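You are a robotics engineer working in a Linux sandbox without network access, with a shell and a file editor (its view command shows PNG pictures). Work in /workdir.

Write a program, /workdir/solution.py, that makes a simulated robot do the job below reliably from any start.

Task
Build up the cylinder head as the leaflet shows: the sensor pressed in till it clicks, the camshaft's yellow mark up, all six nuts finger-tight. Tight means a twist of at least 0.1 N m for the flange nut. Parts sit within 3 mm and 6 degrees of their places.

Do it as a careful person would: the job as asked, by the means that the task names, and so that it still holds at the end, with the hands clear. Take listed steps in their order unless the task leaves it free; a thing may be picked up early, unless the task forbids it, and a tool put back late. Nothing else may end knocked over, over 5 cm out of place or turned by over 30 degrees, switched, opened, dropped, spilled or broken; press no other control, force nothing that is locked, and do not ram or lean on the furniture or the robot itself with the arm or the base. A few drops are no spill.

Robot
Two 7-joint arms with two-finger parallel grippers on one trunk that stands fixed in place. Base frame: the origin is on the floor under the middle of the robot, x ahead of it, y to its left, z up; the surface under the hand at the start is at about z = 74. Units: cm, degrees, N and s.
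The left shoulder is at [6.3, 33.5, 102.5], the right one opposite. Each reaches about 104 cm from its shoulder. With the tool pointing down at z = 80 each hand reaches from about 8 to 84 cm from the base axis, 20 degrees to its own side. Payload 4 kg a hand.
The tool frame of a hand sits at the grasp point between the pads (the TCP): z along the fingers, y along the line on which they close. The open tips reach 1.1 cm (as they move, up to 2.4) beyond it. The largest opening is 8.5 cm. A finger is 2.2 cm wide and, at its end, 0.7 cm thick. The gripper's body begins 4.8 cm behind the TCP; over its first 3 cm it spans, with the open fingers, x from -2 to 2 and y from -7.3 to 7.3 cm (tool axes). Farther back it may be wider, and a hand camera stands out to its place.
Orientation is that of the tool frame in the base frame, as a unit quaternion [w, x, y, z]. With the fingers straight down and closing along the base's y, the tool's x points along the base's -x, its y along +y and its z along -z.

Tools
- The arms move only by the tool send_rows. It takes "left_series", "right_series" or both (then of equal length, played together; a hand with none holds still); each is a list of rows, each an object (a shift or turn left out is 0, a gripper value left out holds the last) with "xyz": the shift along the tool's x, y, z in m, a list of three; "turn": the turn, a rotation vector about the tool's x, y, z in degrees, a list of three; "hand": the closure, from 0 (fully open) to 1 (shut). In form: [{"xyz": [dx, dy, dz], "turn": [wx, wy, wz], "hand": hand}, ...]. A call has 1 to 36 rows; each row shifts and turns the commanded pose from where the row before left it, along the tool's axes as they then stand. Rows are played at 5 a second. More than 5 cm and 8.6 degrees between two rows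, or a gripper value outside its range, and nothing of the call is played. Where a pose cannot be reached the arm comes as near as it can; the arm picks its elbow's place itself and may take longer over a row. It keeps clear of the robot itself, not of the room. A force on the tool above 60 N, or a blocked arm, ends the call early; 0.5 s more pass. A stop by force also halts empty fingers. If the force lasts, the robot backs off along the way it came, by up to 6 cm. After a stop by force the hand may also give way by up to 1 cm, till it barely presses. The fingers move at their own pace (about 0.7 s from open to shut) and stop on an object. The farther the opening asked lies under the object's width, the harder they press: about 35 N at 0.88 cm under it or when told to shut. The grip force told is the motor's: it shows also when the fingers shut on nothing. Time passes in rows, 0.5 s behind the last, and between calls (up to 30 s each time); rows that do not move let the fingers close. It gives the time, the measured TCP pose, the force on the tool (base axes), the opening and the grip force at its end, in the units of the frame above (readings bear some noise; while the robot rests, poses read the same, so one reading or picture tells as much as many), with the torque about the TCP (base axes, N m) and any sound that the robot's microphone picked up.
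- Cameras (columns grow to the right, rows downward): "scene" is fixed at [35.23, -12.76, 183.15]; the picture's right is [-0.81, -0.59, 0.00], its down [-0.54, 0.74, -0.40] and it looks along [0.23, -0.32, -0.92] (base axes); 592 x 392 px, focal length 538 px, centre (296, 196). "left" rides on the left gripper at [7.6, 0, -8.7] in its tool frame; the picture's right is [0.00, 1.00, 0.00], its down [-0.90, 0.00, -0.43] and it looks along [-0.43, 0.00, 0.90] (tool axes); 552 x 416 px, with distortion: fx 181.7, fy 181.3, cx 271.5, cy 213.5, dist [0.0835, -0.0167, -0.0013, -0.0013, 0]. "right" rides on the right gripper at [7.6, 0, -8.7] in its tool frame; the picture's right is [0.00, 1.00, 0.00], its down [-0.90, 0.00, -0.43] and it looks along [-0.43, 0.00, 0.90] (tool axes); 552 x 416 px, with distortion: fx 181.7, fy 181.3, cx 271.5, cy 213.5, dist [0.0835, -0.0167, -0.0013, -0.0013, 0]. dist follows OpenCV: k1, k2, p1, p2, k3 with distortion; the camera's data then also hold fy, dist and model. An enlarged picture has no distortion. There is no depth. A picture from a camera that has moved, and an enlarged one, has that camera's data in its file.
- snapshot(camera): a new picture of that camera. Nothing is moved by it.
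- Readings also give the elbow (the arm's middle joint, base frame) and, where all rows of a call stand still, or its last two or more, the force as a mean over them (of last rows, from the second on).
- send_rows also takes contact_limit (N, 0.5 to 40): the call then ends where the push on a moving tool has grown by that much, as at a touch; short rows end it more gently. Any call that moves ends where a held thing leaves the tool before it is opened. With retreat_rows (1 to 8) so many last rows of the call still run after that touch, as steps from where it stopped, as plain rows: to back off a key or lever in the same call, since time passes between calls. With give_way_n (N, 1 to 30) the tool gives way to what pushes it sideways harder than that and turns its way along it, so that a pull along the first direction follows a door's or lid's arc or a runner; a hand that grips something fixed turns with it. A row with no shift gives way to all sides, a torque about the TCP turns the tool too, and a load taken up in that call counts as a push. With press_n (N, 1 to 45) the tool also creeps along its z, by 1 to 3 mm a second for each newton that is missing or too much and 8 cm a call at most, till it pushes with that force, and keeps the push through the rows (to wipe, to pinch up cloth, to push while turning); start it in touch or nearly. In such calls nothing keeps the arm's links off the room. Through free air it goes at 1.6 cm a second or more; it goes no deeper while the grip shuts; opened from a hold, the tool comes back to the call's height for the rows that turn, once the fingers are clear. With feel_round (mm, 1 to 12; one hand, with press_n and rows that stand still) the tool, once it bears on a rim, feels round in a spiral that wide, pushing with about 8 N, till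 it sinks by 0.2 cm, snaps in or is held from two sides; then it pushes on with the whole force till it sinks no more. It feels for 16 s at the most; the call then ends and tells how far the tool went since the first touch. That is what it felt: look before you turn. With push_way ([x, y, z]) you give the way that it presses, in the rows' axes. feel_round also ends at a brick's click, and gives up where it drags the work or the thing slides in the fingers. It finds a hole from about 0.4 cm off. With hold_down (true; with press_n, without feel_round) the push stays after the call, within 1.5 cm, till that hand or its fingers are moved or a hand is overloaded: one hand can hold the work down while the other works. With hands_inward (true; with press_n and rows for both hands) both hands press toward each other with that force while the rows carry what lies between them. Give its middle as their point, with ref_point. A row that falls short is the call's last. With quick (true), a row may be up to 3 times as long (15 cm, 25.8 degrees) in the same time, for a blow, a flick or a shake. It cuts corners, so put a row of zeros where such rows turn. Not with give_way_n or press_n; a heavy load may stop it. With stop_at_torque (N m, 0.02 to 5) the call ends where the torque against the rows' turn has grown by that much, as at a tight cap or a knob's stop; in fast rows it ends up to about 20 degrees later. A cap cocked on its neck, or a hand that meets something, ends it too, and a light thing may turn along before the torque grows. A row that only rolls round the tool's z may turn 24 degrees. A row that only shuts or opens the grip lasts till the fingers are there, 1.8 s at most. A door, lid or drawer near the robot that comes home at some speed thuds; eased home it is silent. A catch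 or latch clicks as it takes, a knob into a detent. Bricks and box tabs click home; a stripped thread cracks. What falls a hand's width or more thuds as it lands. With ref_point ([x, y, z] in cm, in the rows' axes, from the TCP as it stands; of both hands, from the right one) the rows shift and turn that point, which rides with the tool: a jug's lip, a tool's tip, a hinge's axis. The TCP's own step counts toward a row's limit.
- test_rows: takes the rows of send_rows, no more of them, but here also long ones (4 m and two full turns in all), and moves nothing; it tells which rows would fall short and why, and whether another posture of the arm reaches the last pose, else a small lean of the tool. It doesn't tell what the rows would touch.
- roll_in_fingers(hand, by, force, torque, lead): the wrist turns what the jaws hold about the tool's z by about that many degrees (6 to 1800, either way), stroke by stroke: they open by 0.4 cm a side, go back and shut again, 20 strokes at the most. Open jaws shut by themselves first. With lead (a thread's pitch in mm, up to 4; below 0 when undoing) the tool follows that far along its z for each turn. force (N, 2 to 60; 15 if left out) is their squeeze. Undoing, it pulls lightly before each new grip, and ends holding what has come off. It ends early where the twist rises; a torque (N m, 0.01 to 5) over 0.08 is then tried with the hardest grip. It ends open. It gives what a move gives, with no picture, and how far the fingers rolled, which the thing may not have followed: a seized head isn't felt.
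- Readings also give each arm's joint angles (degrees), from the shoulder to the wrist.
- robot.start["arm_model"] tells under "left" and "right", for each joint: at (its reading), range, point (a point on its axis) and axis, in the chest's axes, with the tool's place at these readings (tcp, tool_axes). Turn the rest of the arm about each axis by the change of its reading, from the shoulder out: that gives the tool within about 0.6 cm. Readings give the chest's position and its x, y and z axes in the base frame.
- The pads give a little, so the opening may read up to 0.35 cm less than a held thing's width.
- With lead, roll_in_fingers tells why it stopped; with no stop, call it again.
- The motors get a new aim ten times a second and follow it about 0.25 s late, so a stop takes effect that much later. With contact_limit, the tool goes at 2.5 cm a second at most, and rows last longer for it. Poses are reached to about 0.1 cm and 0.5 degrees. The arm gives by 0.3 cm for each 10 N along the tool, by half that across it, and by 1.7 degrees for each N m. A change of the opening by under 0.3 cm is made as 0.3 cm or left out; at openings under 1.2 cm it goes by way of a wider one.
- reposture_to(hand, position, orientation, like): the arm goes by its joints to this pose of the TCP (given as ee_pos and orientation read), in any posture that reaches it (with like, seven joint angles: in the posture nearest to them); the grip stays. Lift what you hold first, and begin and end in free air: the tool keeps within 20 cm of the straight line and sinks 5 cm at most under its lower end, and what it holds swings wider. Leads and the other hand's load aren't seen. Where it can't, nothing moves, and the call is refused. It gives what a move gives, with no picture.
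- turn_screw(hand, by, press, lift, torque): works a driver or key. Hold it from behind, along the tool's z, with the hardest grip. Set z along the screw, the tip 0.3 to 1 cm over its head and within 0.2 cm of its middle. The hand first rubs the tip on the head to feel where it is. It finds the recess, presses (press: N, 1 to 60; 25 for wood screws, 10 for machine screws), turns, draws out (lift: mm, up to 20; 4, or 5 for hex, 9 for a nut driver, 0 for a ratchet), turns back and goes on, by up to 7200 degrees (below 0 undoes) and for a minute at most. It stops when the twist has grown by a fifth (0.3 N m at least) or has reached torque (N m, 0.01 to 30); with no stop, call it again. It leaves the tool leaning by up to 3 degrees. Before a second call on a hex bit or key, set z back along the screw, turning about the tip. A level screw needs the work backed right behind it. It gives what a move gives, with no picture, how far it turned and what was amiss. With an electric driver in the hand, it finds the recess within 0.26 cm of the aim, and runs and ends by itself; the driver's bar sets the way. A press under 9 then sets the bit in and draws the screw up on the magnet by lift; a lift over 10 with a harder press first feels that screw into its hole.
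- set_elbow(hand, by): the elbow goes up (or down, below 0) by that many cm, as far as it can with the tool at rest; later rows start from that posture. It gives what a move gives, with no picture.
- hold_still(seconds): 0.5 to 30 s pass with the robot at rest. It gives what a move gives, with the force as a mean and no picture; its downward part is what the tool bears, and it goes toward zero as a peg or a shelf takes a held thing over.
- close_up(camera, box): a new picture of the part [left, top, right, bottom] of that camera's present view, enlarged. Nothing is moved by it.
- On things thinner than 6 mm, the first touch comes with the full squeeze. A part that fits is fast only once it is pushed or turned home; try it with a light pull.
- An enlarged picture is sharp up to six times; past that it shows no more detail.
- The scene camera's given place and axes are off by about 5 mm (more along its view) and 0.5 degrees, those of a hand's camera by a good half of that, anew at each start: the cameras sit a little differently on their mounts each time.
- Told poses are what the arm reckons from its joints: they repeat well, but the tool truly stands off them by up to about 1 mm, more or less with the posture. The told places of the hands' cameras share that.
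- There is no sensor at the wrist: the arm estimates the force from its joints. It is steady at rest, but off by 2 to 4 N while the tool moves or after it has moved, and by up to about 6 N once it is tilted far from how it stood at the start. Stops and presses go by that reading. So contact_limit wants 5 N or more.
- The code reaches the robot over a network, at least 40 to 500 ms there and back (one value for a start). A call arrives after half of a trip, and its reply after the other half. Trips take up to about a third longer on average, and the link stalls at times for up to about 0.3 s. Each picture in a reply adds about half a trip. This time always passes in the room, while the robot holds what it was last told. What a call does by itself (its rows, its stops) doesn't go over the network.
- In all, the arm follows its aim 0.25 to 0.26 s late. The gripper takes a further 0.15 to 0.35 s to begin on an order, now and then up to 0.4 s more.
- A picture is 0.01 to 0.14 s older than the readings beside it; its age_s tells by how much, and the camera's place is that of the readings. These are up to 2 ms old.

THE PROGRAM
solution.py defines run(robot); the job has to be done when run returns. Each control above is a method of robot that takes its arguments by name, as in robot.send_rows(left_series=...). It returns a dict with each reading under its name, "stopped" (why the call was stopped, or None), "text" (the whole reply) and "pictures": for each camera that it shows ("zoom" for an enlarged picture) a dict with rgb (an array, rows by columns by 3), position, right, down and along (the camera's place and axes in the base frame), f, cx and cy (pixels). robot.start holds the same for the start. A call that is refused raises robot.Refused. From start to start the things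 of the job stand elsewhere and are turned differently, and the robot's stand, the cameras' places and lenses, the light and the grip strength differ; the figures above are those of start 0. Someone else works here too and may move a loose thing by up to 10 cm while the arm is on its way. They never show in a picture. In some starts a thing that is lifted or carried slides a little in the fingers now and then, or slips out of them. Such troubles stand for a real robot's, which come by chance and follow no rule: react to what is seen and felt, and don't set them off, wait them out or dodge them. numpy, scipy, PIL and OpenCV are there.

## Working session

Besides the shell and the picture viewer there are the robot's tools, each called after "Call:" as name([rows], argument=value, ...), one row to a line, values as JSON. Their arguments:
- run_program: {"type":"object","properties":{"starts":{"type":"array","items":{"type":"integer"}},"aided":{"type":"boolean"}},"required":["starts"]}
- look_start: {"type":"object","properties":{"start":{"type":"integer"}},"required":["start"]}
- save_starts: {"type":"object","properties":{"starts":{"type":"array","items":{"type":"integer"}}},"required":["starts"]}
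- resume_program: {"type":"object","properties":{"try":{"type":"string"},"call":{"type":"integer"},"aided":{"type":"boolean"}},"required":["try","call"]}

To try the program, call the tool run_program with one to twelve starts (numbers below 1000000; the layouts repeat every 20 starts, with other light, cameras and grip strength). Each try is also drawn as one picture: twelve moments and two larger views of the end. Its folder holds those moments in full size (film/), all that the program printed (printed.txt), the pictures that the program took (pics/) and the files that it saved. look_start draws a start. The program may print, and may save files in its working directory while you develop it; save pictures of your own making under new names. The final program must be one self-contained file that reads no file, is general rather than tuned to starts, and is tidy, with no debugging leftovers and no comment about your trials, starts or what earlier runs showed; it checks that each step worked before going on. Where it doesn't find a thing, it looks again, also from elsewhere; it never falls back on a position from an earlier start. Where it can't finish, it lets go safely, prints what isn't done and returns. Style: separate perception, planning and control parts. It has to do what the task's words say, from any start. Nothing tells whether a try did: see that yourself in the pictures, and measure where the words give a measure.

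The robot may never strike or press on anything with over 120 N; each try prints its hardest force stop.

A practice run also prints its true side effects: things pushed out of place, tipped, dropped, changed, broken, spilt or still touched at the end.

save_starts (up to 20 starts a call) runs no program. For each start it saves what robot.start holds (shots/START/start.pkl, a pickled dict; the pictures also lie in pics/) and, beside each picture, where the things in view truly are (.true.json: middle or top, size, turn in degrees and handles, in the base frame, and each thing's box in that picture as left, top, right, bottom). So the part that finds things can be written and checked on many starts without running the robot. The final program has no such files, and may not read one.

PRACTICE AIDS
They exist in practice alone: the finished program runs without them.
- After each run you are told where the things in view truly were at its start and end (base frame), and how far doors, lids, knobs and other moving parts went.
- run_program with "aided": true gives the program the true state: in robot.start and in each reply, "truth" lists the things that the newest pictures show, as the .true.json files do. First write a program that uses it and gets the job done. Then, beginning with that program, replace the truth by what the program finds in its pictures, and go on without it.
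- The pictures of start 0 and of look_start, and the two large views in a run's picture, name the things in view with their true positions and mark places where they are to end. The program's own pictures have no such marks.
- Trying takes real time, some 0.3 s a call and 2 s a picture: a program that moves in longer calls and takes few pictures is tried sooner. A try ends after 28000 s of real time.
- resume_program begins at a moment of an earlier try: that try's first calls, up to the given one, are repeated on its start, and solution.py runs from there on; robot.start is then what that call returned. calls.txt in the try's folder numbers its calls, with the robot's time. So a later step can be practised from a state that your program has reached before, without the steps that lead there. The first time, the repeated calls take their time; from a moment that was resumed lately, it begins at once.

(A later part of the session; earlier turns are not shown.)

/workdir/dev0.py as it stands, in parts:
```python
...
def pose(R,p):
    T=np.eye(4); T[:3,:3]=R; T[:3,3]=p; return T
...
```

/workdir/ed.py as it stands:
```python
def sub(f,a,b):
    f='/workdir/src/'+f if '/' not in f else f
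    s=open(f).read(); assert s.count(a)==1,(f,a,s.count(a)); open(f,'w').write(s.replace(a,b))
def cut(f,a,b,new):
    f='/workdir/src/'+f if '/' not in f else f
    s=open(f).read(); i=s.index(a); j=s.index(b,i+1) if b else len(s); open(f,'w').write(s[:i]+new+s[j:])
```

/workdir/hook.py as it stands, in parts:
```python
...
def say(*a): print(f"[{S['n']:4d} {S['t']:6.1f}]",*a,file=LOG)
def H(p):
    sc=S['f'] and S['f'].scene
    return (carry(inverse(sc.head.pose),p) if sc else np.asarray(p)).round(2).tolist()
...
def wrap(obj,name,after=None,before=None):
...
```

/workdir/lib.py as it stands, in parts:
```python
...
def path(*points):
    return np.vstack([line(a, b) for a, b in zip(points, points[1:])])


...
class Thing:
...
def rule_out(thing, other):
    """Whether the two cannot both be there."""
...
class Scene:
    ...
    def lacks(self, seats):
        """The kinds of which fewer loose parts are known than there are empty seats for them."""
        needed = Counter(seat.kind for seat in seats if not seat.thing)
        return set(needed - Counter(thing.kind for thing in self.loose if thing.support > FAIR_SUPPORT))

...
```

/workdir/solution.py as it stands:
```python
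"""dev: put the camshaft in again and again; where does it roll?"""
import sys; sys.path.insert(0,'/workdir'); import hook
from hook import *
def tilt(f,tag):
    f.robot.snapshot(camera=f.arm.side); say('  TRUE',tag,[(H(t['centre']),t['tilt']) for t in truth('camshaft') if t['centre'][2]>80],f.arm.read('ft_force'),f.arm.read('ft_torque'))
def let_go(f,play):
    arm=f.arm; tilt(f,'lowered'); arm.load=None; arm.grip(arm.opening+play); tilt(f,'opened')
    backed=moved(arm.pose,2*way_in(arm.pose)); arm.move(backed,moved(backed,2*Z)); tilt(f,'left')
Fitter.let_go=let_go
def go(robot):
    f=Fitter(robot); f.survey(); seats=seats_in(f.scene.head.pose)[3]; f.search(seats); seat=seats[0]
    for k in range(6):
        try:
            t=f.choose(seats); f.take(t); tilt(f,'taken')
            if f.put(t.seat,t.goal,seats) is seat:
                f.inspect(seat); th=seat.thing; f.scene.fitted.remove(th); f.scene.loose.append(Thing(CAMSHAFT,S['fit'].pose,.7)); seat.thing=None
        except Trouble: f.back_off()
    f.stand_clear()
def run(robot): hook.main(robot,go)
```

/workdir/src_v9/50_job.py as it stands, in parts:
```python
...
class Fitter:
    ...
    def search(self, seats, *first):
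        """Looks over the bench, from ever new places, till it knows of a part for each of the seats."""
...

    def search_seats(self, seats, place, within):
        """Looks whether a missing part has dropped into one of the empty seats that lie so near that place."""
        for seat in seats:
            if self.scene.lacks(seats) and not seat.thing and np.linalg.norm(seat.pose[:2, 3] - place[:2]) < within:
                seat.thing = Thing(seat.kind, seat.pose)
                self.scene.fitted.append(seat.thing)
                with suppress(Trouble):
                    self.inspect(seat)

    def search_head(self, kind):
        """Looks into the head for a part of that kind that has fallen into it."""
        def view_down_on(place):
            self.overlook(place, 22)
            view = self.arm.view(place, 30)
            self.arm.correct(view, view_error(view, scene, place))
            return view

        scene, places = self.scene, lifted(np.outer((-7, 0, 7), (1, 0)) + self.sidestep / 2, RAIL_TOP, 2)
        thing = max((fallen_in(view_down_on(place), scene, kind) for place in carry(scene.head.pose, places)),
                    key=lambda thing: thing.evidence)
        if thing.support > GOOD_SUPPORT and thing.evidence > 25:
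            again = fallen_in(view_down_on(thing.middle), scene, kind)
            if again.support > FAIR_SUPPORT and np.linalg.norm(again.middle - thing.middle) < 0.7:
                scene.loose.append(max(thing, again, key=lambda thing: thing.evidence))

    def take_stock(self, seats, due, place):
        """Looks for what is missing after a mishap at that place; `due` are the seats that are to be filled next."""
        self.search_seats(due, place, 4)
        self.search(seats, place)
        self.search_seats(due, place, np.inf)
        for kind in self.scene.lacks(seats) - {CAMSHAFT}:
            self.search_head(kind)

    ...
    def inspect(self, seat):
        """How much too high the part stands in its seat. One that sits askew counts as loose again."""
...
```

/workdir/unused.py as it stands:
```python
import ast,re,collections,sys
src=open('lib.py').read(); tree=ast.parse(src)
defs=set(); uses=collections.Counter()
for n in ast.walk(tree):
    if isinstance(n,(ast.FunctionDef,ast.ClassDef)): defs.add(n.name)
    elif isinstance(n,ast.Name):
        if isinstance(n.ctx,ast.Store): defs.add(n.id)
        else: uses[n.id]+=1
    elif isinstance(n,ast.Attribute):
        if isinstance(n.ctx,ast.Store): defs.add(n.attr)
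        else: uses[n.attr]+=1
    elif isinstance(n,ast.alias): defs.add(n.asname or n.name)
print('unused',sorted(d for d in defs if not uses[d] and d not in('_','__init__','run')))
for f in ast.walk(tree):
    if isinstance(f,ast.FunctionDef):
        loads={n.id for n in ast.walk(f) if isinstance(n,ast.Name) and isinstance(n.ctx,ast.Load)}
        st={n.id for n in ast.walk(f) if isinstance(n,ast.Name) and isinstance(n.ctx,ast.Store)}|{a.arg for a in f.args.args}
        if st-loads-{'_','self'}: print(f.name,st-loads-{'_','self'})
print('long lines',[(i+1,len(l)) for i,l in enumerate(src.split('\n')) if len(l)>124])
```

```bash
cd /workdir && cat src/33_holds.py; cat stub.py hook.py | head -220
```

```text
# ======================================================================================
# Planning: holds, and the transfers that bring a part to its seat
# ======================================================================================

HOVER = 4.0                 # from how high the tool comes straight down
MOST_LEAN, MOST_TILT = 62, 40
GOOD_GAP, LEAST_GAP = 0.2, -0.08    # between the fingers and what lies under them
REGRASP_COST, EASY_COST, MOST_COST = 2.0, 4.0, 12.0
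DEPTHS = np.array([0.34, 0.48, 0.65, 0.9, 1.2, 1.6, 2.0, 2.5])
LEANS = np.union1d(np.arange(0, 360, 15), np.add.outer(range(0, 360, 90), (7.5, 82.5)))
FLIPS = (UPRIGHT, turn(Z, 180))
HAND = join(PALM, WRIST)
HAND_SKINS = {0.8: HAND.skin(2.0), 0.1: HAND.skin(0.9)}     # for a wide and for a narrow margin round it
GRIPPER_SKIN = join(HAND, fingers(0), fingers(4), fingers(FULL_OPENING)).skin(2.0)
cost_of = itemgetter(0)


@dataclass(eq=False)
class Seat:
    """A place for a part. It may be let go as much as `drop` above it."""
    kind: Kind
    pose: np.ndarray
    drop: float = 0.0
    entry: float = 0.0      # how far above the seat the part first meets what guides it
    thing: Thing = None     # the part that sits in it
    fast: bool = False      # whether that part has been pressed or screwed home


@dataclass
class Holds:
    """The ways to hold a kind of part: the tool's poses in its frame, the widths and the costs."""
    tools: np.ndarray
    widths: np.ndarray
    costs: np.ndarray


@dataclass
class Transfer:
    side: str
    thing: Thing
    seat: Seat
    pick: np.ndarray        # the tool's pose where it takes the part
    goal: np.ndarray        # the part's pose where it is let go
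    width: float
    cost: float


@dataclass
class Shove:
    side: str
    thing: Thing
    start: np.ndarray       # the tool's pose beside the part
    push: np.ndarray


@lru_cache
def finger_rooms(opening, wider):
    """Ever more room for the fingers on their way from an opening to a wider one.

    Each step is (points that cover a part of them, the margin beside these, the cost of no more room).
    """
    bodies = [fingers(each) for each in np.minimum(np.linspace(opening, opening + wider, 2 + int(wider)), FULL_OPENING)]
    is_tip = np.arange(12) % 6 < 2
    tips, links = join(*(body.only(is_tip) for body in bodies)), join(bodies[0].only(~is_tip), bodies[-1].only(~is_tip))
    corners, tips, links = np.unique(tips.points, axis=0), tips.skin(0.6), links.skin(1.1)
    return ((corners, 0.1, np.inf), (tips, 0.1, np.inf), (links, 0.3, 4.0), (links, 0.6, 2.5), (tips, 0.3, 0.8),
            (tips, 0.7, 0.25), (np.vstack([corners, links[::2]]), 1.2, 0.0))


def pinch_holds(kind, pinch, lean):
    """The holds on one pair of faces at one lean, as (tool pose in the part's frame, width, cost)."""
    frame = pinch.frame @ turn(Y, lean)
    grid = np.meshgrid(*(np.linspace(-half, half, 1 + int(half / 0.04)) for half in pinch.half))
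    face = np.c_[grid[0].ravel(), np.zeros(grid[0].size), grid[1].ravel()]
    solid = [kind.body.contains(carry(pinch.frame, face + side * Y), 0.02) for side in both(pinch.width / 2 - 0.1)]
    face = carry(turn(Y, -lean), face[solid[0] & solid[1]])[:, ::2]
    skin, middle = carry(inverse(frame), kind.skin), carry(inverse(frame), kind.middle)[::2]
    proud = skin[np.abs(skin[:, 1]) > pinch.width / 2 + 0.05]
    downs = np.array([-(rest @ turn(Z, spin) @ frame)[2, :3]
                      for rest, _ in kind.rests for spin in (0, 180)[:kind.turns]])
    downs = downs[(downs[:, 2] > 0.45) & (np.abs(downs[:, 1]) < 0.01)]
    sparse, tip = skin[::1 + len(skin) // 80], fingertip(pinch.width)
    for slide in np.arange(-2.0, 2.1, 0.5):
        beside = np.abs(face[:, 0] - slide) < PAD_HALF_WIDTH - 0.05
        if beside.sum() < 3:
            continue
        deepest = proud[np.abs(proud[:, 0] - slide) < PAD_HALF_WIDTH + 0.1, 2].min(initial=np.inf) - 0.1
        to_bench = (skin @ downs.T).max(0) - 0.09 - slide * downs[:, 0] - PAD_HALF_WIDTH * np.abs(downs[:, 0])
        for depth in np.union1d(face[beside, 1].min() + DEPTHS, (to_bench / downs[:, 2]).round(2)):
            touch = face[beside & (face[:, 1] < depth - 0.05) & (face[:, 1] > depth - PAD_LENGTH)]
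            if depth > deepest or len(touch) < 3:
                continue
            inset = np.minimum(PAD_HALF_WIDTH - np.abs(touch[:, 0] - slide), depth - touch[:, 1]).max()
            spread, lever = np.sqrt(12 * touch.var(0).sum()), np.linalg.norm(touch.mean(0) - middle)
            tool = shift(slide, 0, depth - tip)
            if inset < 0.3 or spread < 0.25 or HAND.contains(carry(inverse(tool), sparse), 0.6).any():
                continue
            yield (frame @ tool, round(pinch.width, 1),
                   0.5 / spread + 0.3 / inset + 0.04 * kind.radius * lever + 0.1 * abs(slide) + 0.1 * pinch.width)


def shaft_holds(width=1.9):
    """The holds on the camshaft. The pads only just fit between two cams, which then keep it from swivelling."""
    for x, depth, lean, spin in product(both(5.25), (0.8, 1.2), (-2.5, 0, 2.5), np.arange(0, 360, 3.75)):
        tool = shift(x) @ turn(X, spin) @ turn(Y, lean) @ shift(z=depth - fingertip(width))
        yield tool, width, 0.3 * abs(x - CAMSHAFT.middle[0]) + 0.8 / depth + 0.6 * abs(lean)


@lru_cache
def holds_on(kind):
    """All holds on a kind of part, in pairs: the second of each has the camera on the other side."""
    pinched = (hold for pinch in kind.pinches for lean in LEANS[LEANS < pinch.sweep]
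               for hold in pinch_holds(kind, pinch, lean))
    found = shaft_holds() if kind is CAMSHAFT else pinched
    pairs = [(tool @ flip, width, cost) for tool, width, cost in found for flip in FLIPS]
    return Holds(*map(np.array, zip(*pairs)))


def way_in(tools):
    """The direction from which the fingers slide over a part: from above, as far as the pads allow."""
    across = tools[..., :3, 1]
    return unit(Z - across * across[..., 2:])


def cramping(relief, tools, rooms, drop):
    """For each tool pose the cost of the fingers' tight room, and how far it must be raised."""
    costs, rises = np.full(len(tools), np.inf), np.zeros(len(tools))
    tilted, backed = np.abs(tools[:, 2, 1]) > 0.05, raised(tools, 2 * way_in(tools))
    alive, gaps = np.arange(len(tools)), np.full(len(tools), GOOD_GAP)
    for skin, margin, cost in rooms:
        tops, aside = relief.widened(margin), tilted[alive]
        gaps = np.minimum(gaps, tops.clearance(tools[alive], skin))
        gaps[aside] = np.minimum(gaps[aside], tops.clearance(backed[alive[aside]], skin))
        alive, gaps = alive[gaps + drop > LEAST_GAP], gaps[gaps + drop > LEAST_GAP]
        rise = np.minimum(GOOD_GAP - gaps, drop)
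        total = cost + rise + 2 * (GOOD_GAP - gaps - rise) + 30 * np.maximum(0.05 - gaps - rise, 0)
        better = total < costs[alive]
        costs[alive[better]], rises[alive[better]] = total[better], rise[better]
    return costs, rises


def behind(thing, tools, way, aside):
    """Sets the shut tool just behind a thing that is to be pushed that way, with its front so far aside.

    Only those poses are kept in which that front reaches across the thing's middle, lest it glance off.
    """
    across, offsets = np.cross(Z, way), thing.skin - thing.middle
    tips = finger_rooms(0.0, 0.0)[1][0] @ tools[:, :3, :3].transpose(0, 2, 1) + tools[:, None, :3, 3]
    lifts = offsets[:, 2].min() + 0.3 - tips[..., 2].min(1)
    ahead = np.where(tips[..., 2] + lifts[:, None] < offsets[:, 2].max() + 0.2, tips @ way, -np.inf)
    front = np.where(ahead > ahead.max(1, keepdims=True) - 0.4, tips @ across, np.nan)
    left, right = np.nanmax(front, 1), np.nanmin(front, 1)
    back = ahead.max(1) + 0.4 - (offsets @ way)[np.abs(offsets @ across - aside) < 1.8].min()
    shifts = thing.middle + np.outer(aside - (left + right) / 2, across) + np.outer(lifts, Z) - np.outer(back, way)
    return raised(tools, shifts)[(left - right) / 2 > max(abs(aside) + 0.1, 0.5)]


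class Planner:
    """Chooses how to take a part and where to put it, for the scene as it is now."""

    def __init__(self, scene, reaches, failures):
        self.scene, self.reaches, self.failures = scene, reaches, failures
        self.relief = scene.relief()
        self.accesses = {}

    def rate(self, tools, widths, place, mass=0.0, margin=0.8):
        """For each arm the costs of tool poses at a place, and the poses, raised as far as they must be."""
        lean = np.degrees(np.arccos(np.clip(-tools[..., 2, 2], -1, 1)))
        tilt = np.degrees(np.arcsin(np.minimum(np.abs(tools[..., 2, 1]), 1)))
        costs = 0.6 * (lean / 45) ** 2 + 0.3 * (tilt / 15) ** 2
        fine = (lean < MOST_LEAN) & (tilt < MOST_TILT)
        strains = np.full((len(self.reaches), *fine.shape), np.inf)
        for strain, reach in zip(strains, self.reaches.values()):
            strain[fine] = np.max([reach.laden(mass).strain(raised(tools[fine], rise * Z)) for rise in (0, 1.5)], 0)
        fine = np.isfinite(strains).any(0)
        drop = getattr(place, "drop", 0.0)
        fine[fine] = self.relief.widened(margin).clearance(tools[fine], HAND_SKINS[margin]) > 0.5 - drop
        near, rises = self.scene.relief_around(place.kind, place.pose), np.zeros(fine.shape)
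        for width in np.unique(widths):
            some = fine & (widths == width)
            alike = np.c_[tools[some][:, :3, 2:].reshape(-1, 6), np.abs(tools[some][:, :3, 1])].round(3)
            _, first, index = np.unique(alike, axis=0, return_index=True, return_inverse=True)
            cramp, rise = cramping(near, tools[some][first], finger_rooms(width, place.kind.play), drop)
            costs[some], rises[some] = costs[some] + cramp[index.ravel()], rise[index.ravel()]
        for failed in self.failures:
            costs += 1.5 * ((np.linalg.norm(tools[..., :3, 3] - failed[:3, 3], axis=-1) < 0.8)
                            & (np.einsum("...ij,ij->...", tools[..., :3, :3], failed[:3, :3]) > 2.85))
        return dict(zip(self.reaches, np.where(fine, costs, np.inf) + strains)), raised(tools, rises[..., None] * Z)

    def ways_at(self, place, holds):
        """For each arm and each hold on a part in a place: the least cost, with the tool's pose."""
        turns = 24 if place.kind is NUT and getattr(place, "entry", 0) else place.kind.turns
        likes = np.array([place.pose @ turn(Z, angle) for angle in np.arange(0, 360, 360 / turns)])
        costs, tools = self.rate(likes[:, None] @ holds.tools, holds.widths, place, place.kind.mass)
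        best = {side: (cost.argmin(0), np.arange(len(holds.costs))) for side, cost in costs.items()}
        return {side: (costs[side][index], tools[index]) for side, index in best.items()}

    def access(self, place):
        """What each hold (columns) costs each arm (rows) at a place."""
        if place not in self.accesses:
            ways = self.ways_at(place, holds_on(place.kind))
            self.accesses[place] = np.float32([costs for costs, _ in ways.values()])
        return self.accesses[place]

    def taking_cost(self, thing):
        return (holds_on(thing.kind).costs + self.access(thing)).min()

    def transfer_costs(self, thing, seat, usual):
        """What it costs each arm to bring the thing into the seat with each hold; `usual` is the arm at hand."""
        return (holds_on(thing.kind).costs + self.access(thing) + self.access(seat)
                + [[0.4 * (side != usual)] for side in self.reaches] + 8 * max(GOOD_SUPPORT - thing.support, 0))

    def transfer(self, thing, seat, usual, cost):
        """The cheapest way to bring the thing into the seat with one hold."""
        holds = holds_on(thing.kind)
        arm, hold = divmod(self.transfer_costs(thing, seat, usual).argmin(), len(holds.costs))
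        side = list(self.reaches)[arm]
        pick, put = (self.ways_at(place, holds)[side][1][hold] for place in (thing, seat))
        return Transfer(side, thing, seat, pick, put @ inverse(pick) @ thing.pose, holds.widths[hold], cost)

    def free_spots(self, kind, count=6):
        """Flat and roomy places, near the head and the robot, where a part may be set down."""
        heights = self.relief.heights
        points = self.relief.points(np.indices(heights.shape)[::-1].reshape(2, -1).T).reshape(*heights.shape, 3)
        points[..., 2] = heights
        flat = cv2.morphologyEx(heights, cv2.MORPH_GRADIENT, disc(1)) < 0.05
        flat &= (heights < self.scene.level + 1) & (self.scene.inland(points) > 1)
        room = cv2.distanceTransform(np.uint8(flat), cv2.DIST_L2, 5) * self.relief.cell - kind.radius
        far = np.min([np.linalg.norm((points - reach.shoulder)[..., :2], axis=-1)
                      for reach in self.reaches.values()], 0)
        merit = (np.minimum(room, 4) - 0.2 * np.maximum(far - 62, 0)
                 - 0.05 * np.linalg.norm(points - self.scene.head.middle, axis=-1))
        merit[room < 0.6] = -np.inf
        for _ in range(count):
            best = np.unravel_index(merit.argmax(), merit.shape)
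            if np.isfinite(merit[best]):
                yield points[best]
                merit[np.linalg.norm(points - points[best], axis=-1) < 10] = -np.inf

    def stops(self, kind, rests):
        """Places where a part may be set down, to be taken anew."""
        if kind is CAMSHAFT:
            saddles = [Seat(kind, self.scene.head.pose @ shift(z=CAM_AXIS) @ turn(X, roll), entry=4.5)
                       for roll in (-30, -22.5, -15, -7.5, 7.5, 15, 22.5, 30)]
            return saddles + [Seat(kind, rest.pose @ shift(z=REST_AXIS) @ turn(Z, yaw) @ turn(X, roll), entry=2.0)
                              for rest in self.scene.fixtures if rest.kind is REST
                              for yaw in (0, 180) for roll in range(0, 360, 15)]
        drop = {NUT: 1.5, CAP: 0.6, FOLLOWER: 0.6}.get(kind, 0.0)
        return [Seat(kind, kind.laid(rest, yaw, spot), drop) for spot in self.free_spots(kind)
                for rest, like in rests for yaw in range(0, 360 // like, 30)]

    def onward_costs(self, seats, stops):
        """For each stop, the cost of all the transfers that lead from there to a seat."""
        putting, taking = (np.array([self.access(place) for place in places])
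                           for places in ((*seats, *stops), [Thing(stop.kind, stop.pose) for stop in stops]))
        onward = np.float32([0] * len(seats) + [np.inf] * len(stops))
        for _ in range(8):
            rest_of_way = np.float32(holds_on(seats[0].kind).costs) + (putting + onward[:, None, None]).min(0)
            onward[len(seats):] = REGRASP_COST + (taking + rest_of_way).min((1, 2))
        return onward[len(seats):]

    def next_transfer(self, things, seats, usual):
        """The transfer that best begins to bring one of the things into one of the seats, or None."""
        def cheapest(places, onward_costs):
            return min(((self.transfer_costs(thing, place, usual).min() + onward, thing, place) for thing in things
                        for place, onward in zip(places, onward_costs)), key=cost_of, default=(np.inf,))
< truncated lines 269-271 >
..., (kind.rests, 9.0)):
            if best[0] > good_enough and any(np.isfinite(self.taking_cost(thing)) for thing in things):
                stops = self.stops(kind, rests)
                best = min(best, cheapest(stops, self.onward_costs(seats, stops)), key=cost_of)
        return self.transfer(*best[1:], usual, best[0]) if np.isfinite(best[0]) else None

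    def shove(self, thing):
        """How to push a part that cannot be taken to where it can; None if there is no way."""
        kind, axes = thing.kind, pose_of(self.scene.head.pose[:3, :3])
        near, options = self.scene.relief_around(kind, thing.pose), [(np.inf, None)]
        tools = np.array([axes @ turn(Z, bearing) @ turn(Y, 180 - lean) @ turn(Z, roll) @ shift(z=-fingertip(0))
                          for lean in (0, 6, 12, 20, 30, 45) for bearing in np.arange(0, 360, 22.5 if lean else 360)
                          for roll in np.arange(0, 360, 22.5)])
        for way, length in product(carry(axes, lifted(polygon(16, 1.0), 0, 2)), (2.5, 5.0, 9.0, 13.0)):
            steps = np.outer(np.linspace(0, 1, 2 + int(length)), length * way)
            landing = Thing(kind, moved(thing.pose, steps[-1]))
            gaps = near.widened(-0.2).clearance(raised(np.array([thing.pose] * len(steps)), steps), kind.skin)
            if gaps[1:].min() < -0.15 or self.scene.inland(landing.middle) < 3:
                continue
            landing.pose = moved(landing.pose, -gaps[-1] * Z)
            for margin, aside in product(HAND_SKINS, (0, -0.9, 0.9)):
                cost = self.taking_cost(landing) + 0.2 * length + 2 * abs(aside) + 1 / margin
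                if cost < min(options, key=cost_of)[0] and len(starts := behind(thing, tools, way, aside)):
                    along = np.array([raised(starts, step) for step in (*steps[::2], steps[-1] + 0.4 * way)])
                    for side, costs in self.rate(along, 0.0, thing, margin=margin)[0].items():
                        start = starts[costs.max(0).argmin()]
                        options.append((cost + costs.max(0).min(), Shove(side, thing, start, (length + 0.4) * way)))
        return min(options, key=cost_of)[1]

    def haul(self, shaft, width=2.4):
        """How to swing the camshaft, held by one end, over the bench to where it can be lifted; or None."""
        near, options = self.scene.relief_around(CAMSHAFT, shaft.pose), [(np.inf, None)]
        angles = np.outer((5, 8, 12, 18, 26), (1, -1)).flat
        for (held, other_end), angle in product(((-10.5, 11.0), (10.5, -13.6)), angles):
            pivot = shift(*carry(shaft.pose, other_end * X))
            motions = np.array([pivot @ turn(Z, part * angle) @ inverse(pivot) for part in np.linspace(0, 1, 5)])
            landing = Thing(CAMSHAFT, motions[-1] @ shaft.pose)
            if (near.clearance(motions[1:] @ shaft.pose, CAMSHAFT.skin).min() < -0.45
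                    or self.scene.inland(carry(landing.pose, 1.3 * held * X)) < 1):
                continue
            journal = shaft.pose @ shift(held)
            tools = np.array([journal @ turn(X, spin) @ turn(Y, lean) @ shift(z=0.7 - fingertip(width)) @ flip
                              for spin in np.arange(0, 360, 7.5) for lean in (-10, 0, 10) for flip in FLIPS])
            for side, costs in self.rate(motions[:, None] @ tools, width, shaft)[0].items():
                cost = costs.max(0).min() + self.taking_cost(landing) + 0.05 * abs(angle)
                pick = tools[costs.max(0).argmin()]
                options.append((cost, Transfer(side, shaft, None, pick, landing.pose, width, cost)))
        return min(options, key=cost_of)[1]

    def hemmed_in(self, things):
        return [thing for thing in things if thing.support > LEAST_SUPPORT and self.taking_cost(thing) > EASY_COST]

    def way_to_free(self, things):
        """How to slide one of the things, which is hard to take, to a better place; or None."""
        ways = ((self.haul if thing.kind is CAMSHAFT else self.shove)(thing) for thing in self.hemmed_in(things))
        return next(filter(None, ways), None)

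    def clearing(self, things, usual):
        """The transfer that takes a neighbour away from one of the things, which is hard to take; or None."""
        pairs = [(np.linalg.norm(other.skin - thing.middle, axis=1).min(), thing, other)
                 for thing, other in product(self.hemmed_in(things), self.scene.loose)
                 if other is not thing and other.kind in SMALL_KINDS]
        for _, thing, other in sorted((pair for pair in pairs if pair[0] < 7), key=cost_of):
            options = [(self.transfer_costs(other, stop, usual).min(), stop)
                       for stop in self.stops(other.kind, other.kind.rests)
                       if np.linalg.norm(stop.pose[:3, 3] - thing.middle) > 12]
            cost, stop = min(options, key=cost_of, default=(np.inf, None))
            if np.isfinite(cost):
                return self.transfer(other, stop, usual, cost)
        return None

    def resting_place(self, side, load, width, seats):
        """The best seat, or else the best stop, for a part that is held as it is: (seat, goal), or None."""
        held, best = Holds(inverse(load.pose)[None], np.array([round(width, 1)]), np.zeros(1)), (np.inf, None)
        for handicap, rests in ((0, None), (3, load.kind.rests[:1]), (6, load.kind.rests)):
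            if best[0] > handicap:
                for place in self.stops(load.kind, rests) if rests else seats:
                    (cost,), (tool,) = self.ways_at(place, held)[side]
                    best = min(best, (cost + handicap, (place, tool @ load.pose)), key=cost_of)
        return best[1]

    def upright_tool(self, thing, depth, width, yaws):
        """The arm and the tool's pose that best bring the fingertips, straight from above, so far up the thing."""
        point, tip, options = carry(thing.pose, depth * Z), fingertip(width), []
        for side, reach in self.reaches.items():
            tools = np.array([reach.leaned_in(pointing_down(point + (tip + HOVER) * Z, yaw)) for yaw in yaws])
            tools[:, :3, 3] = point - tip * tools[:, :3, 2]
            costs = self.rate(tools, width, thing)[0][side] + angle_between(tools[:, :3, 2], -Z)
            options.append((costs.min(), side, tools[costs.argmin()]))
        cost, side, tool = min(options, key=cost_of)
        return (side, tool) if np.isfinite(cost) else None

    def widest_opening(self, transfer):
        """How far the fingers may stand open as they come down on the part."""
        kind = transfer.thing.kind
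        near = self.scene.relief_around(kind, transfer.thing.pose)
        for play in (kind.play + 1.3, kind.play + 0.6):
            if cramping(near, transfer.pick[None], finger_rooms(transfer.width, play), 0)[0][0] < 1.5:
                return min(transfer.width + play, FULL_OPENING)
        return transfer.width + kind.play
import sys; sys.path.insert(0,'/workdir'); import hook
def run(robot): hook.main(robot)
"""dev: logging hooks round lib (log.txt, views.pkl in the run folder)"""
import os
os.environ['OMP_NUM_THREADS']=os.environ['OPENBLAS_NUM_THREADS']='1'
import sys,time,pickle,traceback,inspect
import numpy as np, lib
from lib import *
cv2.setNumThreads(1)
np.set_printoptions(suppress=True,linewidth=200)
S=dict(n=0,t=0,f=None,truth=None)
LOG=open('log.txt','w',buffering=1); os.makedirs('views',exist_ok=True)
def say(*a): print(f"[{S['n']:4d} {S['t']:6.1f}]",*a,file=LOG)
def H(p):
    sc=S['f'] and S['f'].scene
    return (carry(inverse(sc.head.pose),p) if sc else np.asarray(p)).round(2).tolist()
def R(x): return np.round(x,2).tolist()
def lean(T): return round(float(angle_between(T[:3,2],-Z)))
def nm(k): return k.name.split()[-1]
def TH(t): return f"{nm(t.kind)}{H(t.middle)} up{np.round(t.pose[2,:3],2).tolist()} s{t.support:.2f}"
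class Proxy:
    def __init__(s,r): s.r=r; s.start=r.start; s.Refused=r.Refused
    def __getattr__(s,name):
        def call(**kw):
            r=getattr(s.r,name)(**kw); S['n']+=1; S['t']=r.get('t',S['t']); S['truth']=r.get('truth')
            ex={k:v for k,v in r.items() if not k.startswith(('left_','right_','chest','left joints','right joints','stopped')) and k not in('text','t','pictures','truth')}
            if name not in('close_up','snapshot'):
                h=kw.get('hand') or ('left' if 'left_series' in kw else 'right'); opt={k:v for k,v in kw.items() if 'series' not in k}
                JT.append((h,r[h+'_ee_pos'],r[h+'_orientation'],r[h+'_joint angles'],r[h+'_elbow'])); ex.pop('stops so far',0); opt.pop('push_way',0)
                if (opt and 'contact_limit' not in opt) or ex or r.get('stopped') or VERB: say('   .',name[:9],h[0],len(kw.get(h+'_series',[])),opt or '',H(r[h+'_ee_pos']),'F',r[h+'_ft_force'],'w',r[h+'_width'],(r.get('stopped') or '')[:60],ex or '')
            return r
        return call
VERB=False; JT=[]
def wrap(obj,name,after=None,before=None):
    if not hasattr(obj,name): return
    f=getattr(obj,name)
    def g(*a,**k):
        if before: before(*a,**k)
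        try: r=f(*a,**k)
        except Trouble as e:
            if not getattr(e,'said',0): say('TROUBLE',name,e); e.said=1
            raise
        if after: after(r,*a,**k)
        return r
    setattr(obj,name,g)
def things(L): return [(t.kind.name,t.pose.copy(),t.support) for t in L]
def keep(v,a,*_,**__):
    sc=S['f'].scene; fr=[x.function for x in inspect.stack()[2:9] if x.function!='g']
    pickle.dump(dict(n=S['n'],png=cv2.imencode('.png',v.rgb)[1],tag=fr,side=a.side,pose=a.pose,mount=a.mount,w=a.opening,f=v.focal,c=v.centre+.5,load=a.load and things([a.load])[0],truth=S['truth'],
        scene=sc and dict(head=sc.head.pose,fixtures=things(sc.fixtures),loose=things(sc.loose),fitted=things(sc.fitted),bench=sc.bench,clutter=[c.corners for c in sc.clutter])),open(f"views/{S['n']:04d}.pkl",'wb'))
wrap(Arm,'view',keep)
wrap(Fitter,'__init__',lambda r,f,*a:S.update(f=f))
def surveyed(r,f):
    from collections import Counter
    say('SURVEY',R(f.scene.head.pose[:3,3]),round(heading(f.scene.head.pose[:3,0]),2),dict(Counter(nm(t.kind) for t in f.scene.things())),'clutter',[H(c.points.mean(0)) for c in f.scene.clutter],'cal',[a.mount is not a.told_mount for a in f.arms.values()],'cpu',round(time.process_time()))
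    sc=f.scene; pickle.dump(dict(head=sc.head.pose,fixtures=things(sc.fixtures),loose=things(sc.loose),fitted=[],bench=sc.bench,clutter=[c.corners for c in sc.clutter]),open('scene.pkl','wb'))
wrap(Fitter,'take',lambda r,f,t:say('  held w',R(f.arm.opening),'F',f.arm.read('ft_force'),'M',f.arm.read('ft_torque')),
     lambda f,t:say('TAKE',t.side[0],TH(t.thing),'cost',R(t.cost),'w',t.width,'lean',lean(t.pick),lean(t.goal@inverse(t.thing.pose)@t.pick),'hold',R((inverse(t.pick)@t.thing.pose)[:3,3]),'->',H(t.goal[:3,3])))
def tr_near(p,kind):
    L=[t for t in S['truth'] or [] if t['name']==kind.name and 'centre' in t]
    return min(L,key=lambda t:np.linalg.norm(t['centre']-p)) if L else None
def held(r,v,tool,load):
    t,slid=r; b=t.kind.body.points; c=carry(t.pose,(b.min(0)+b.max(0))/2); T=tr_near(carry(tool,c),t.kind); ex=''
    if T is not None:
        d=carry(inverse(tool),T['centre'])-c
        if np.linalg.norm(d)<3: ex=f"true-fit {R(d)} tilt {T['tilt']}"
    say('  inhand',"SLID" if slid else '','s',R(t.support),R(np.r_[t.middle-load.middle,step_between(np.eye(4),t.pose@inverse(load.pose))[3:]]),ex)
wrap(lib,'held_pose',held)
wrap(lib,'lying_pose',lambda r,v,sc,t:say('  lying',None if r is None else R(np.r_[sc.head.pose[:3,:3].T@(carry(r,t.kind.middle)-t.middle),step_between(t.pose,r)[3:]]),'s',R(S['fit'].support),S['fit'].samples))
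wrap(lib,'fit_edges',lambda r,*a,**k:S.update(fit=r))
wrap(lib,'head_near',lambda r,v,sc,p,*a:say('  head s',R(r.support),r.samples,R(step_between(moved(sc.head.pose,p-sc.head.pose[:3,3]),r.pose@inverse(sc.head.pose)@moved(sc.head.pose,p-sc.head.pose[:3,3])))))
wrap(Arm,'correct',lambda r,a,v,e:say('  offset',a.side[0],R(S['f'].scene.head.pose[:3,:3].T@a.offset)))
wrap(lib,'seated_pose',lambda r,v,sc,t,*a:say('  seated s',R(r.support),R(np.r_[sc.head.pose[:3,:3].T@(r.middle-t.middle),step_between(t.pose,r.pose)[3:]])))
wrap(Fitter,'lower',lambda r,f,p,g:say('  lower',r,f.arm.load and R(np.r_[f.scene.head.pose[:3,:3].T@((f.arm.pose@f.arm.load.pose)[:3,3]-g[:3,3])])))
wrap(Fitter,'put',lambda r,f,p,g,s:say('  PUT',nm(r.kind),'seat' if r in s else 'stop',H(r.pose[:3,3])))
wrap(Fitter,'sweep',lambda r,f,p:say('  swept',H(p)[:2],len(r[1])))
def searched(r,f,seats,*a):
    if not a: surveyed(r,f)
    else: say('  searched',len(r),'lacks',[nm(k) for k in f.scene.lacks(seats)],[TH(t) for t in f.scene.loose if np.linalg.norm((t.middle-a[0])[:2])<10])
wrap(Fitter,'search',searched)
wrap(Scene,'observe',lambda r,sc,v,k,t=None:t and say('  looked',TH(t),'=>',[TH(x) for x in sc.loose if np.linalg.norm(x.middle-t.middle)<3]))
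wrap(Fitter,'shove',lambda r,f,s:say('  shoved',TH(s.thing)),lambda f,s:say('SHOVE',s.side[0],TH(s.thing),'from',H(s.start[:3,3]),'lean',lean(s.start),R(f.scene.head.pose[:3,:3].T@s.push)))
wrap(Fitter,'haul',lambda r,f,t:say('  hauled',TH(t.thing),'F',f.arm.read('ft_force')),lambda f,t:say('HAUL',t.side[0],TH(t.thing),'cost',R(t.cost),'at',H(t.pick[:3,3]),'lean',lean(t.pick),'->',H(t.goal[:3,3])))
wrap(lib,'fallen_in',lambda r,v,sc,k:say('  INHEAD',TH(r),r.samples))
wrap(Fitter,'search_seats',lambda r,f,s,p,w:say('  SEATS',w,[int(bool(x.thing)) for x in s]))
for n in('grasp','cross','travel','choose','survey','build','press','screw_down','secure','inspect','look_at','come_down_on','place_for_load'): wrap(Fitter,n)
wrap(Fitter,'back_off',lambda r,f:say('  backed off',H(f.arm.pose[:3,3]),'load',bool(f.arm.load)))
def main(robot,fn=None):
    t=time.time(); pickle.dump(robot.start,open('start.pkl','wb'))
    try: (fn or lib.run)(Proxy(robot))
    except Exception as e: say(traceback.format_exc()); print('EXC',repr(e))
    pickle.dump(JT,open('joints.pkl','wb'))
    say('END real',round(time.time()-t),'cpu',round(time.process_time()))
def resumed(robot,run,n):
    """a Fitter with the state that the run had at its last view before call n"""
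    import dv,os,types
    L=[e for e in dv.views(run) if e['n']<=n+1]; d=dv.rundir(run)
    st=pickle.load(open(d+'/start.pkl' if os.path.exists(d+'/start.pkl') else f"/workdir/shots/{int(d.split('start')[-1])}/start.pkl",'rb'))
    now=robot.start; robot.start=st; f=Fitter(robot); S['n']=n
    for side,a in f.arms.items():
        a.note(now); m=[e['mount'] for e in L if e['side']==side]
        if m: a.mount=m[-1]
    e=L[-1]; f.arm=f.arms[e['side']]; f.scene=dv.scene_of(e['scene']); f.arm.load=e['load'] and dv.thing(e['load'])
    return f
def truth(name,near=None):
    L=[t for t in S['truth'] or [] if name in t['name']]
    return [{k:t[k] for k in('centre','yaw','tilt','foot_top_z')} for t in L if near is None or np.linalg.norm(np.subtract(t['centre'],near))<4]
```

```bash
cd /workdir && cat > /tmp/p.py <<'EOF'
import sys; sys.path.insert(0,'/workdir')
from ed import *
cut('50_job.py','    def search_seats(self','    def search_head(self','''    def search_seat(self, seat):
        """Looks whether a part has dropped into a seat that is taken for empty."""
        dropped = Thing(seat.kind, seat.pose)
        if not seat.thing and not any(rule_out(dropped, thing) for thing in self.scene.loose):
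            seat.thing = dropped
            self.scene.fitted.append(dropped)
            with suppress(Trouble):
                self.inspect(seat)

''')
sub('50_job.py','''        self.search_seats(due, place, 4)
        self.search(seats, place)
        self.search_seats(due, place, np.inf)
''','''        for seat in due:
            if np.linalg.norm(seat.pose[:2, 3] - place[:2]) < max(4, seat.kind.radius):
                self.search_seat(seat)
        self.search(seats, place)
        for seat in due:
            if self.scene.lacks(due):
                self.search_seat(seat)
''')
sub('./hook.py',"wrap(Fitter,'search_seats',lambda r,f,s,p,w:say('  SEATS',w,[int(bool(x.thing)) for x in s]))","wrap(Fitter,'search_seat',lambda r,f,s:say('  SEATS',H(s.pose[:3,3]),bool(s.thing)))")
EOF
cat ed.py; python3 /tmp/p.py; ./build.sh; sed -n 125,185p src/50_job.py; python3 unused.py; awk 'length>120' lib.py | head; grep -l search_seats *.py; cat t4.py
```

```text
def sub(f,a,b):
    f='/workdir/src/'+f if '/' not in f else f
    s=open(f).read(); assert s.count(a)==1,(f,a,s.count(a)); open(f,'w').write(s.replace(a,b))
def cut(f,a,b,new):
    f='/workdir/src/'+f if '/' not in f else f
    s=open(f).read(); i=s.index(a); j=s.index(b,i+1) if b else len(s); open(f,'w').write(s[:i]+new+s[j:])
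        wide = copy(unread)
        scene.note_bench(wide)
        scene.observe(wide, WOODEN_KINDS)
        scene.lay_ground()
        scene.observe(wide, (CAMSHAFT,))
        spots = [patch.mean(0) for patch in scene.unexplained(wide, 0.5) if np.ptp(patch, axis=0).max() < 14]
        spots = [spot for spot in spots if np.linalg.norm(spot - place) < 30]
        while spots:
            group = [spot for spot in spots if np.linalg.norm(spot - spots[0]) < 13]
            view = self.arm.view((np.min(group, 0) + np.max(group, 0)) / 2, 15)
            closer.append(view)
            spots = [spot for spot in spots[1:] if not view.holds(view.project(spot), 3.5 * view.scale(spot))]
        return unread, closer

    @property
    def sidestep(self):
        """How far beside the usual places to look from, after searches that were in vain."""
        return 7 * turn(Z, 137 * self.vain_searches)[:2, 0] * (self.vain_searches > 0)

    def search(self, seats, *first):
        """Looks over the bench, from ever new places, till it knows of a part for each of the seats."""
        scene, wides, pending = self.scene, [], []
        scene.loose = [thing for thing in scene.loose if thing.support > FAIR_SUPPORT]
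        places = [*first, *carry(scene.head.pose, lifted(SEARCH_PLACES + self.sidestep, 0, 2))]
        for place in places:
            wide, closer = self.sweep(place)
            wides, pending = wides + [wide], pending + closer
            if len(wides) == len(places) or all(map(scene.one, (CAMSHAFT, *WOODEN_KINDS))):
                while pending:
                    scene.observe(pending.pop(0), SMALL_KINDS)
                if not scene.lacks(seats):
                    return wides
        self.vain_searches += 1
        return wides

    def search_seat(self, seat):
        """Looks whether a part has dropped into a seat that is taken for empty."""
        dropped = Thing(seat.kind, seat.pose)
        if not seat.thing and not any(rule_out(dropped, thing) for thing in self.scene.loose):
            seat.thing = dropped
            self.scene.fitted.append(dropped)
            with suppress(Trouble):
                self.inspect(seat)

    def search_head(self, kind):
        """Looks into the head for a part of that kind that has fallen into it."""
        def view_down_on(place):
            self.overlook(place, 22)
            view = self.arm.view(place, 30)
            self.arm.correct(view, view_error(view, scene, place))
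            return view

        scene, places = self.scene, lifted(np.outer((-7, 0, 7), (1, 0)) + self.sidestep / 2, RAIL_TOP, 2)
        thing = max((fallen_in(view_down_on(place), scene, kind) for place in carry(scene.head.pose, places)),
                    key=lambda thing: thing.evidence)
        if thing.support > GOOD_SUPPORT and thing.evidence > 25:
            again = fallen_in(view_down_on(thing.middle), scene, kind)
            if again.support > FAIR_SUPPORT and np.linalg.norm(again.middle - thing.middle) < 0.7:
                scene.loose.append(max(thing, again, key=lambda thing: thing.evidence))

    def take_stock(self, seats, due, place):
unused ['ALLOY', 'BLUE', 'DARK', 'PAPER']
long lines []
from dv import *
from tr import truth
np.set_printoptions(suppress=True,precision=2,linewidth=200)
def load(s):
    sc=scene_of(pickle.load(open(f'scenes/n{s}.pkl','rb')))
    st=pickle.load(open(f'shots/{s%20}/start.pkl','rb')); return sc,{a:Reach(st,a) for a in('left','right')}
L=lambda T:round(float(angle_between(T[:3,2],-Z)))
def play(s,sc,R,show=4.5):
    side='left'; t0=time.time(); n=0
    for seats in seats_in(sc.head.pose):
        for _ in range(len(seats)+5):
            if not seats: break
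            t=time.time(); P=Planner(sc,R,[]); TH=[th for th in sc.loose if th.kind is seats[0].kind]
            o=TH and P.next_transfer(TH,seats,side); n+=1
            if not o:
                print(s,'NONE' if TH else 'missing',seats[0].kind.name,[(carry(inverse(sc.head.pose),x.middle).round(1),x.pose[2,:3].round(1)) for x in TH]); break
            side=o.side; st=not any(o.seat is x for x in seats)
            if o.cost>show: print(s,f'{o.thing.kind.name[-8:]:8}',carry(inverse(sc.head.pose),o.thing.middle).round().astype(int).tolist(),L(o.thing.pose@turn(X,180)),side[0],round(o.cost,1),o.width,L(o.pick),L(o.goal@inverse(o.thing.pose)@o.pick),f'{time.time()-t:.0f}s','stop' if st else '')
            if st: o.thing.pose=o.seat.pose; continue
            sc.loose.remove(o.thing); sc.fitted.append(Thing(o.thing.kind,o.seat.pose)); seats[:]=[x for x in seats if x is not o.seat]
if __name__=='__main__':
    for s in ([0,1,2,6,7,8,9,10,11,12,13,14,15,16,17,18,19][int(sys.argv[1][1:])::2] if sys.argv[1][0]=='h' else map(int,sys.argv[1:])): play(s,*load(s),show=6)
```

```bash
cd /workdir && grep -n "ALLOY" lib.py | head -3; rm -rf src_v9; cp -r src src_v9; cp stub.py solution.py; df -h /workdir | tail -1; du -sh runs
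```

```text
657:BENCH, WOOD, PLATE, ALLOY, STEEL, DARK, BRASS, BLUE, PAPER, UNKNOWN = range(len(MATERIALS) + 1)
/dev/vda        252G  5.4G   76G   7% /
3.7G	runs
```

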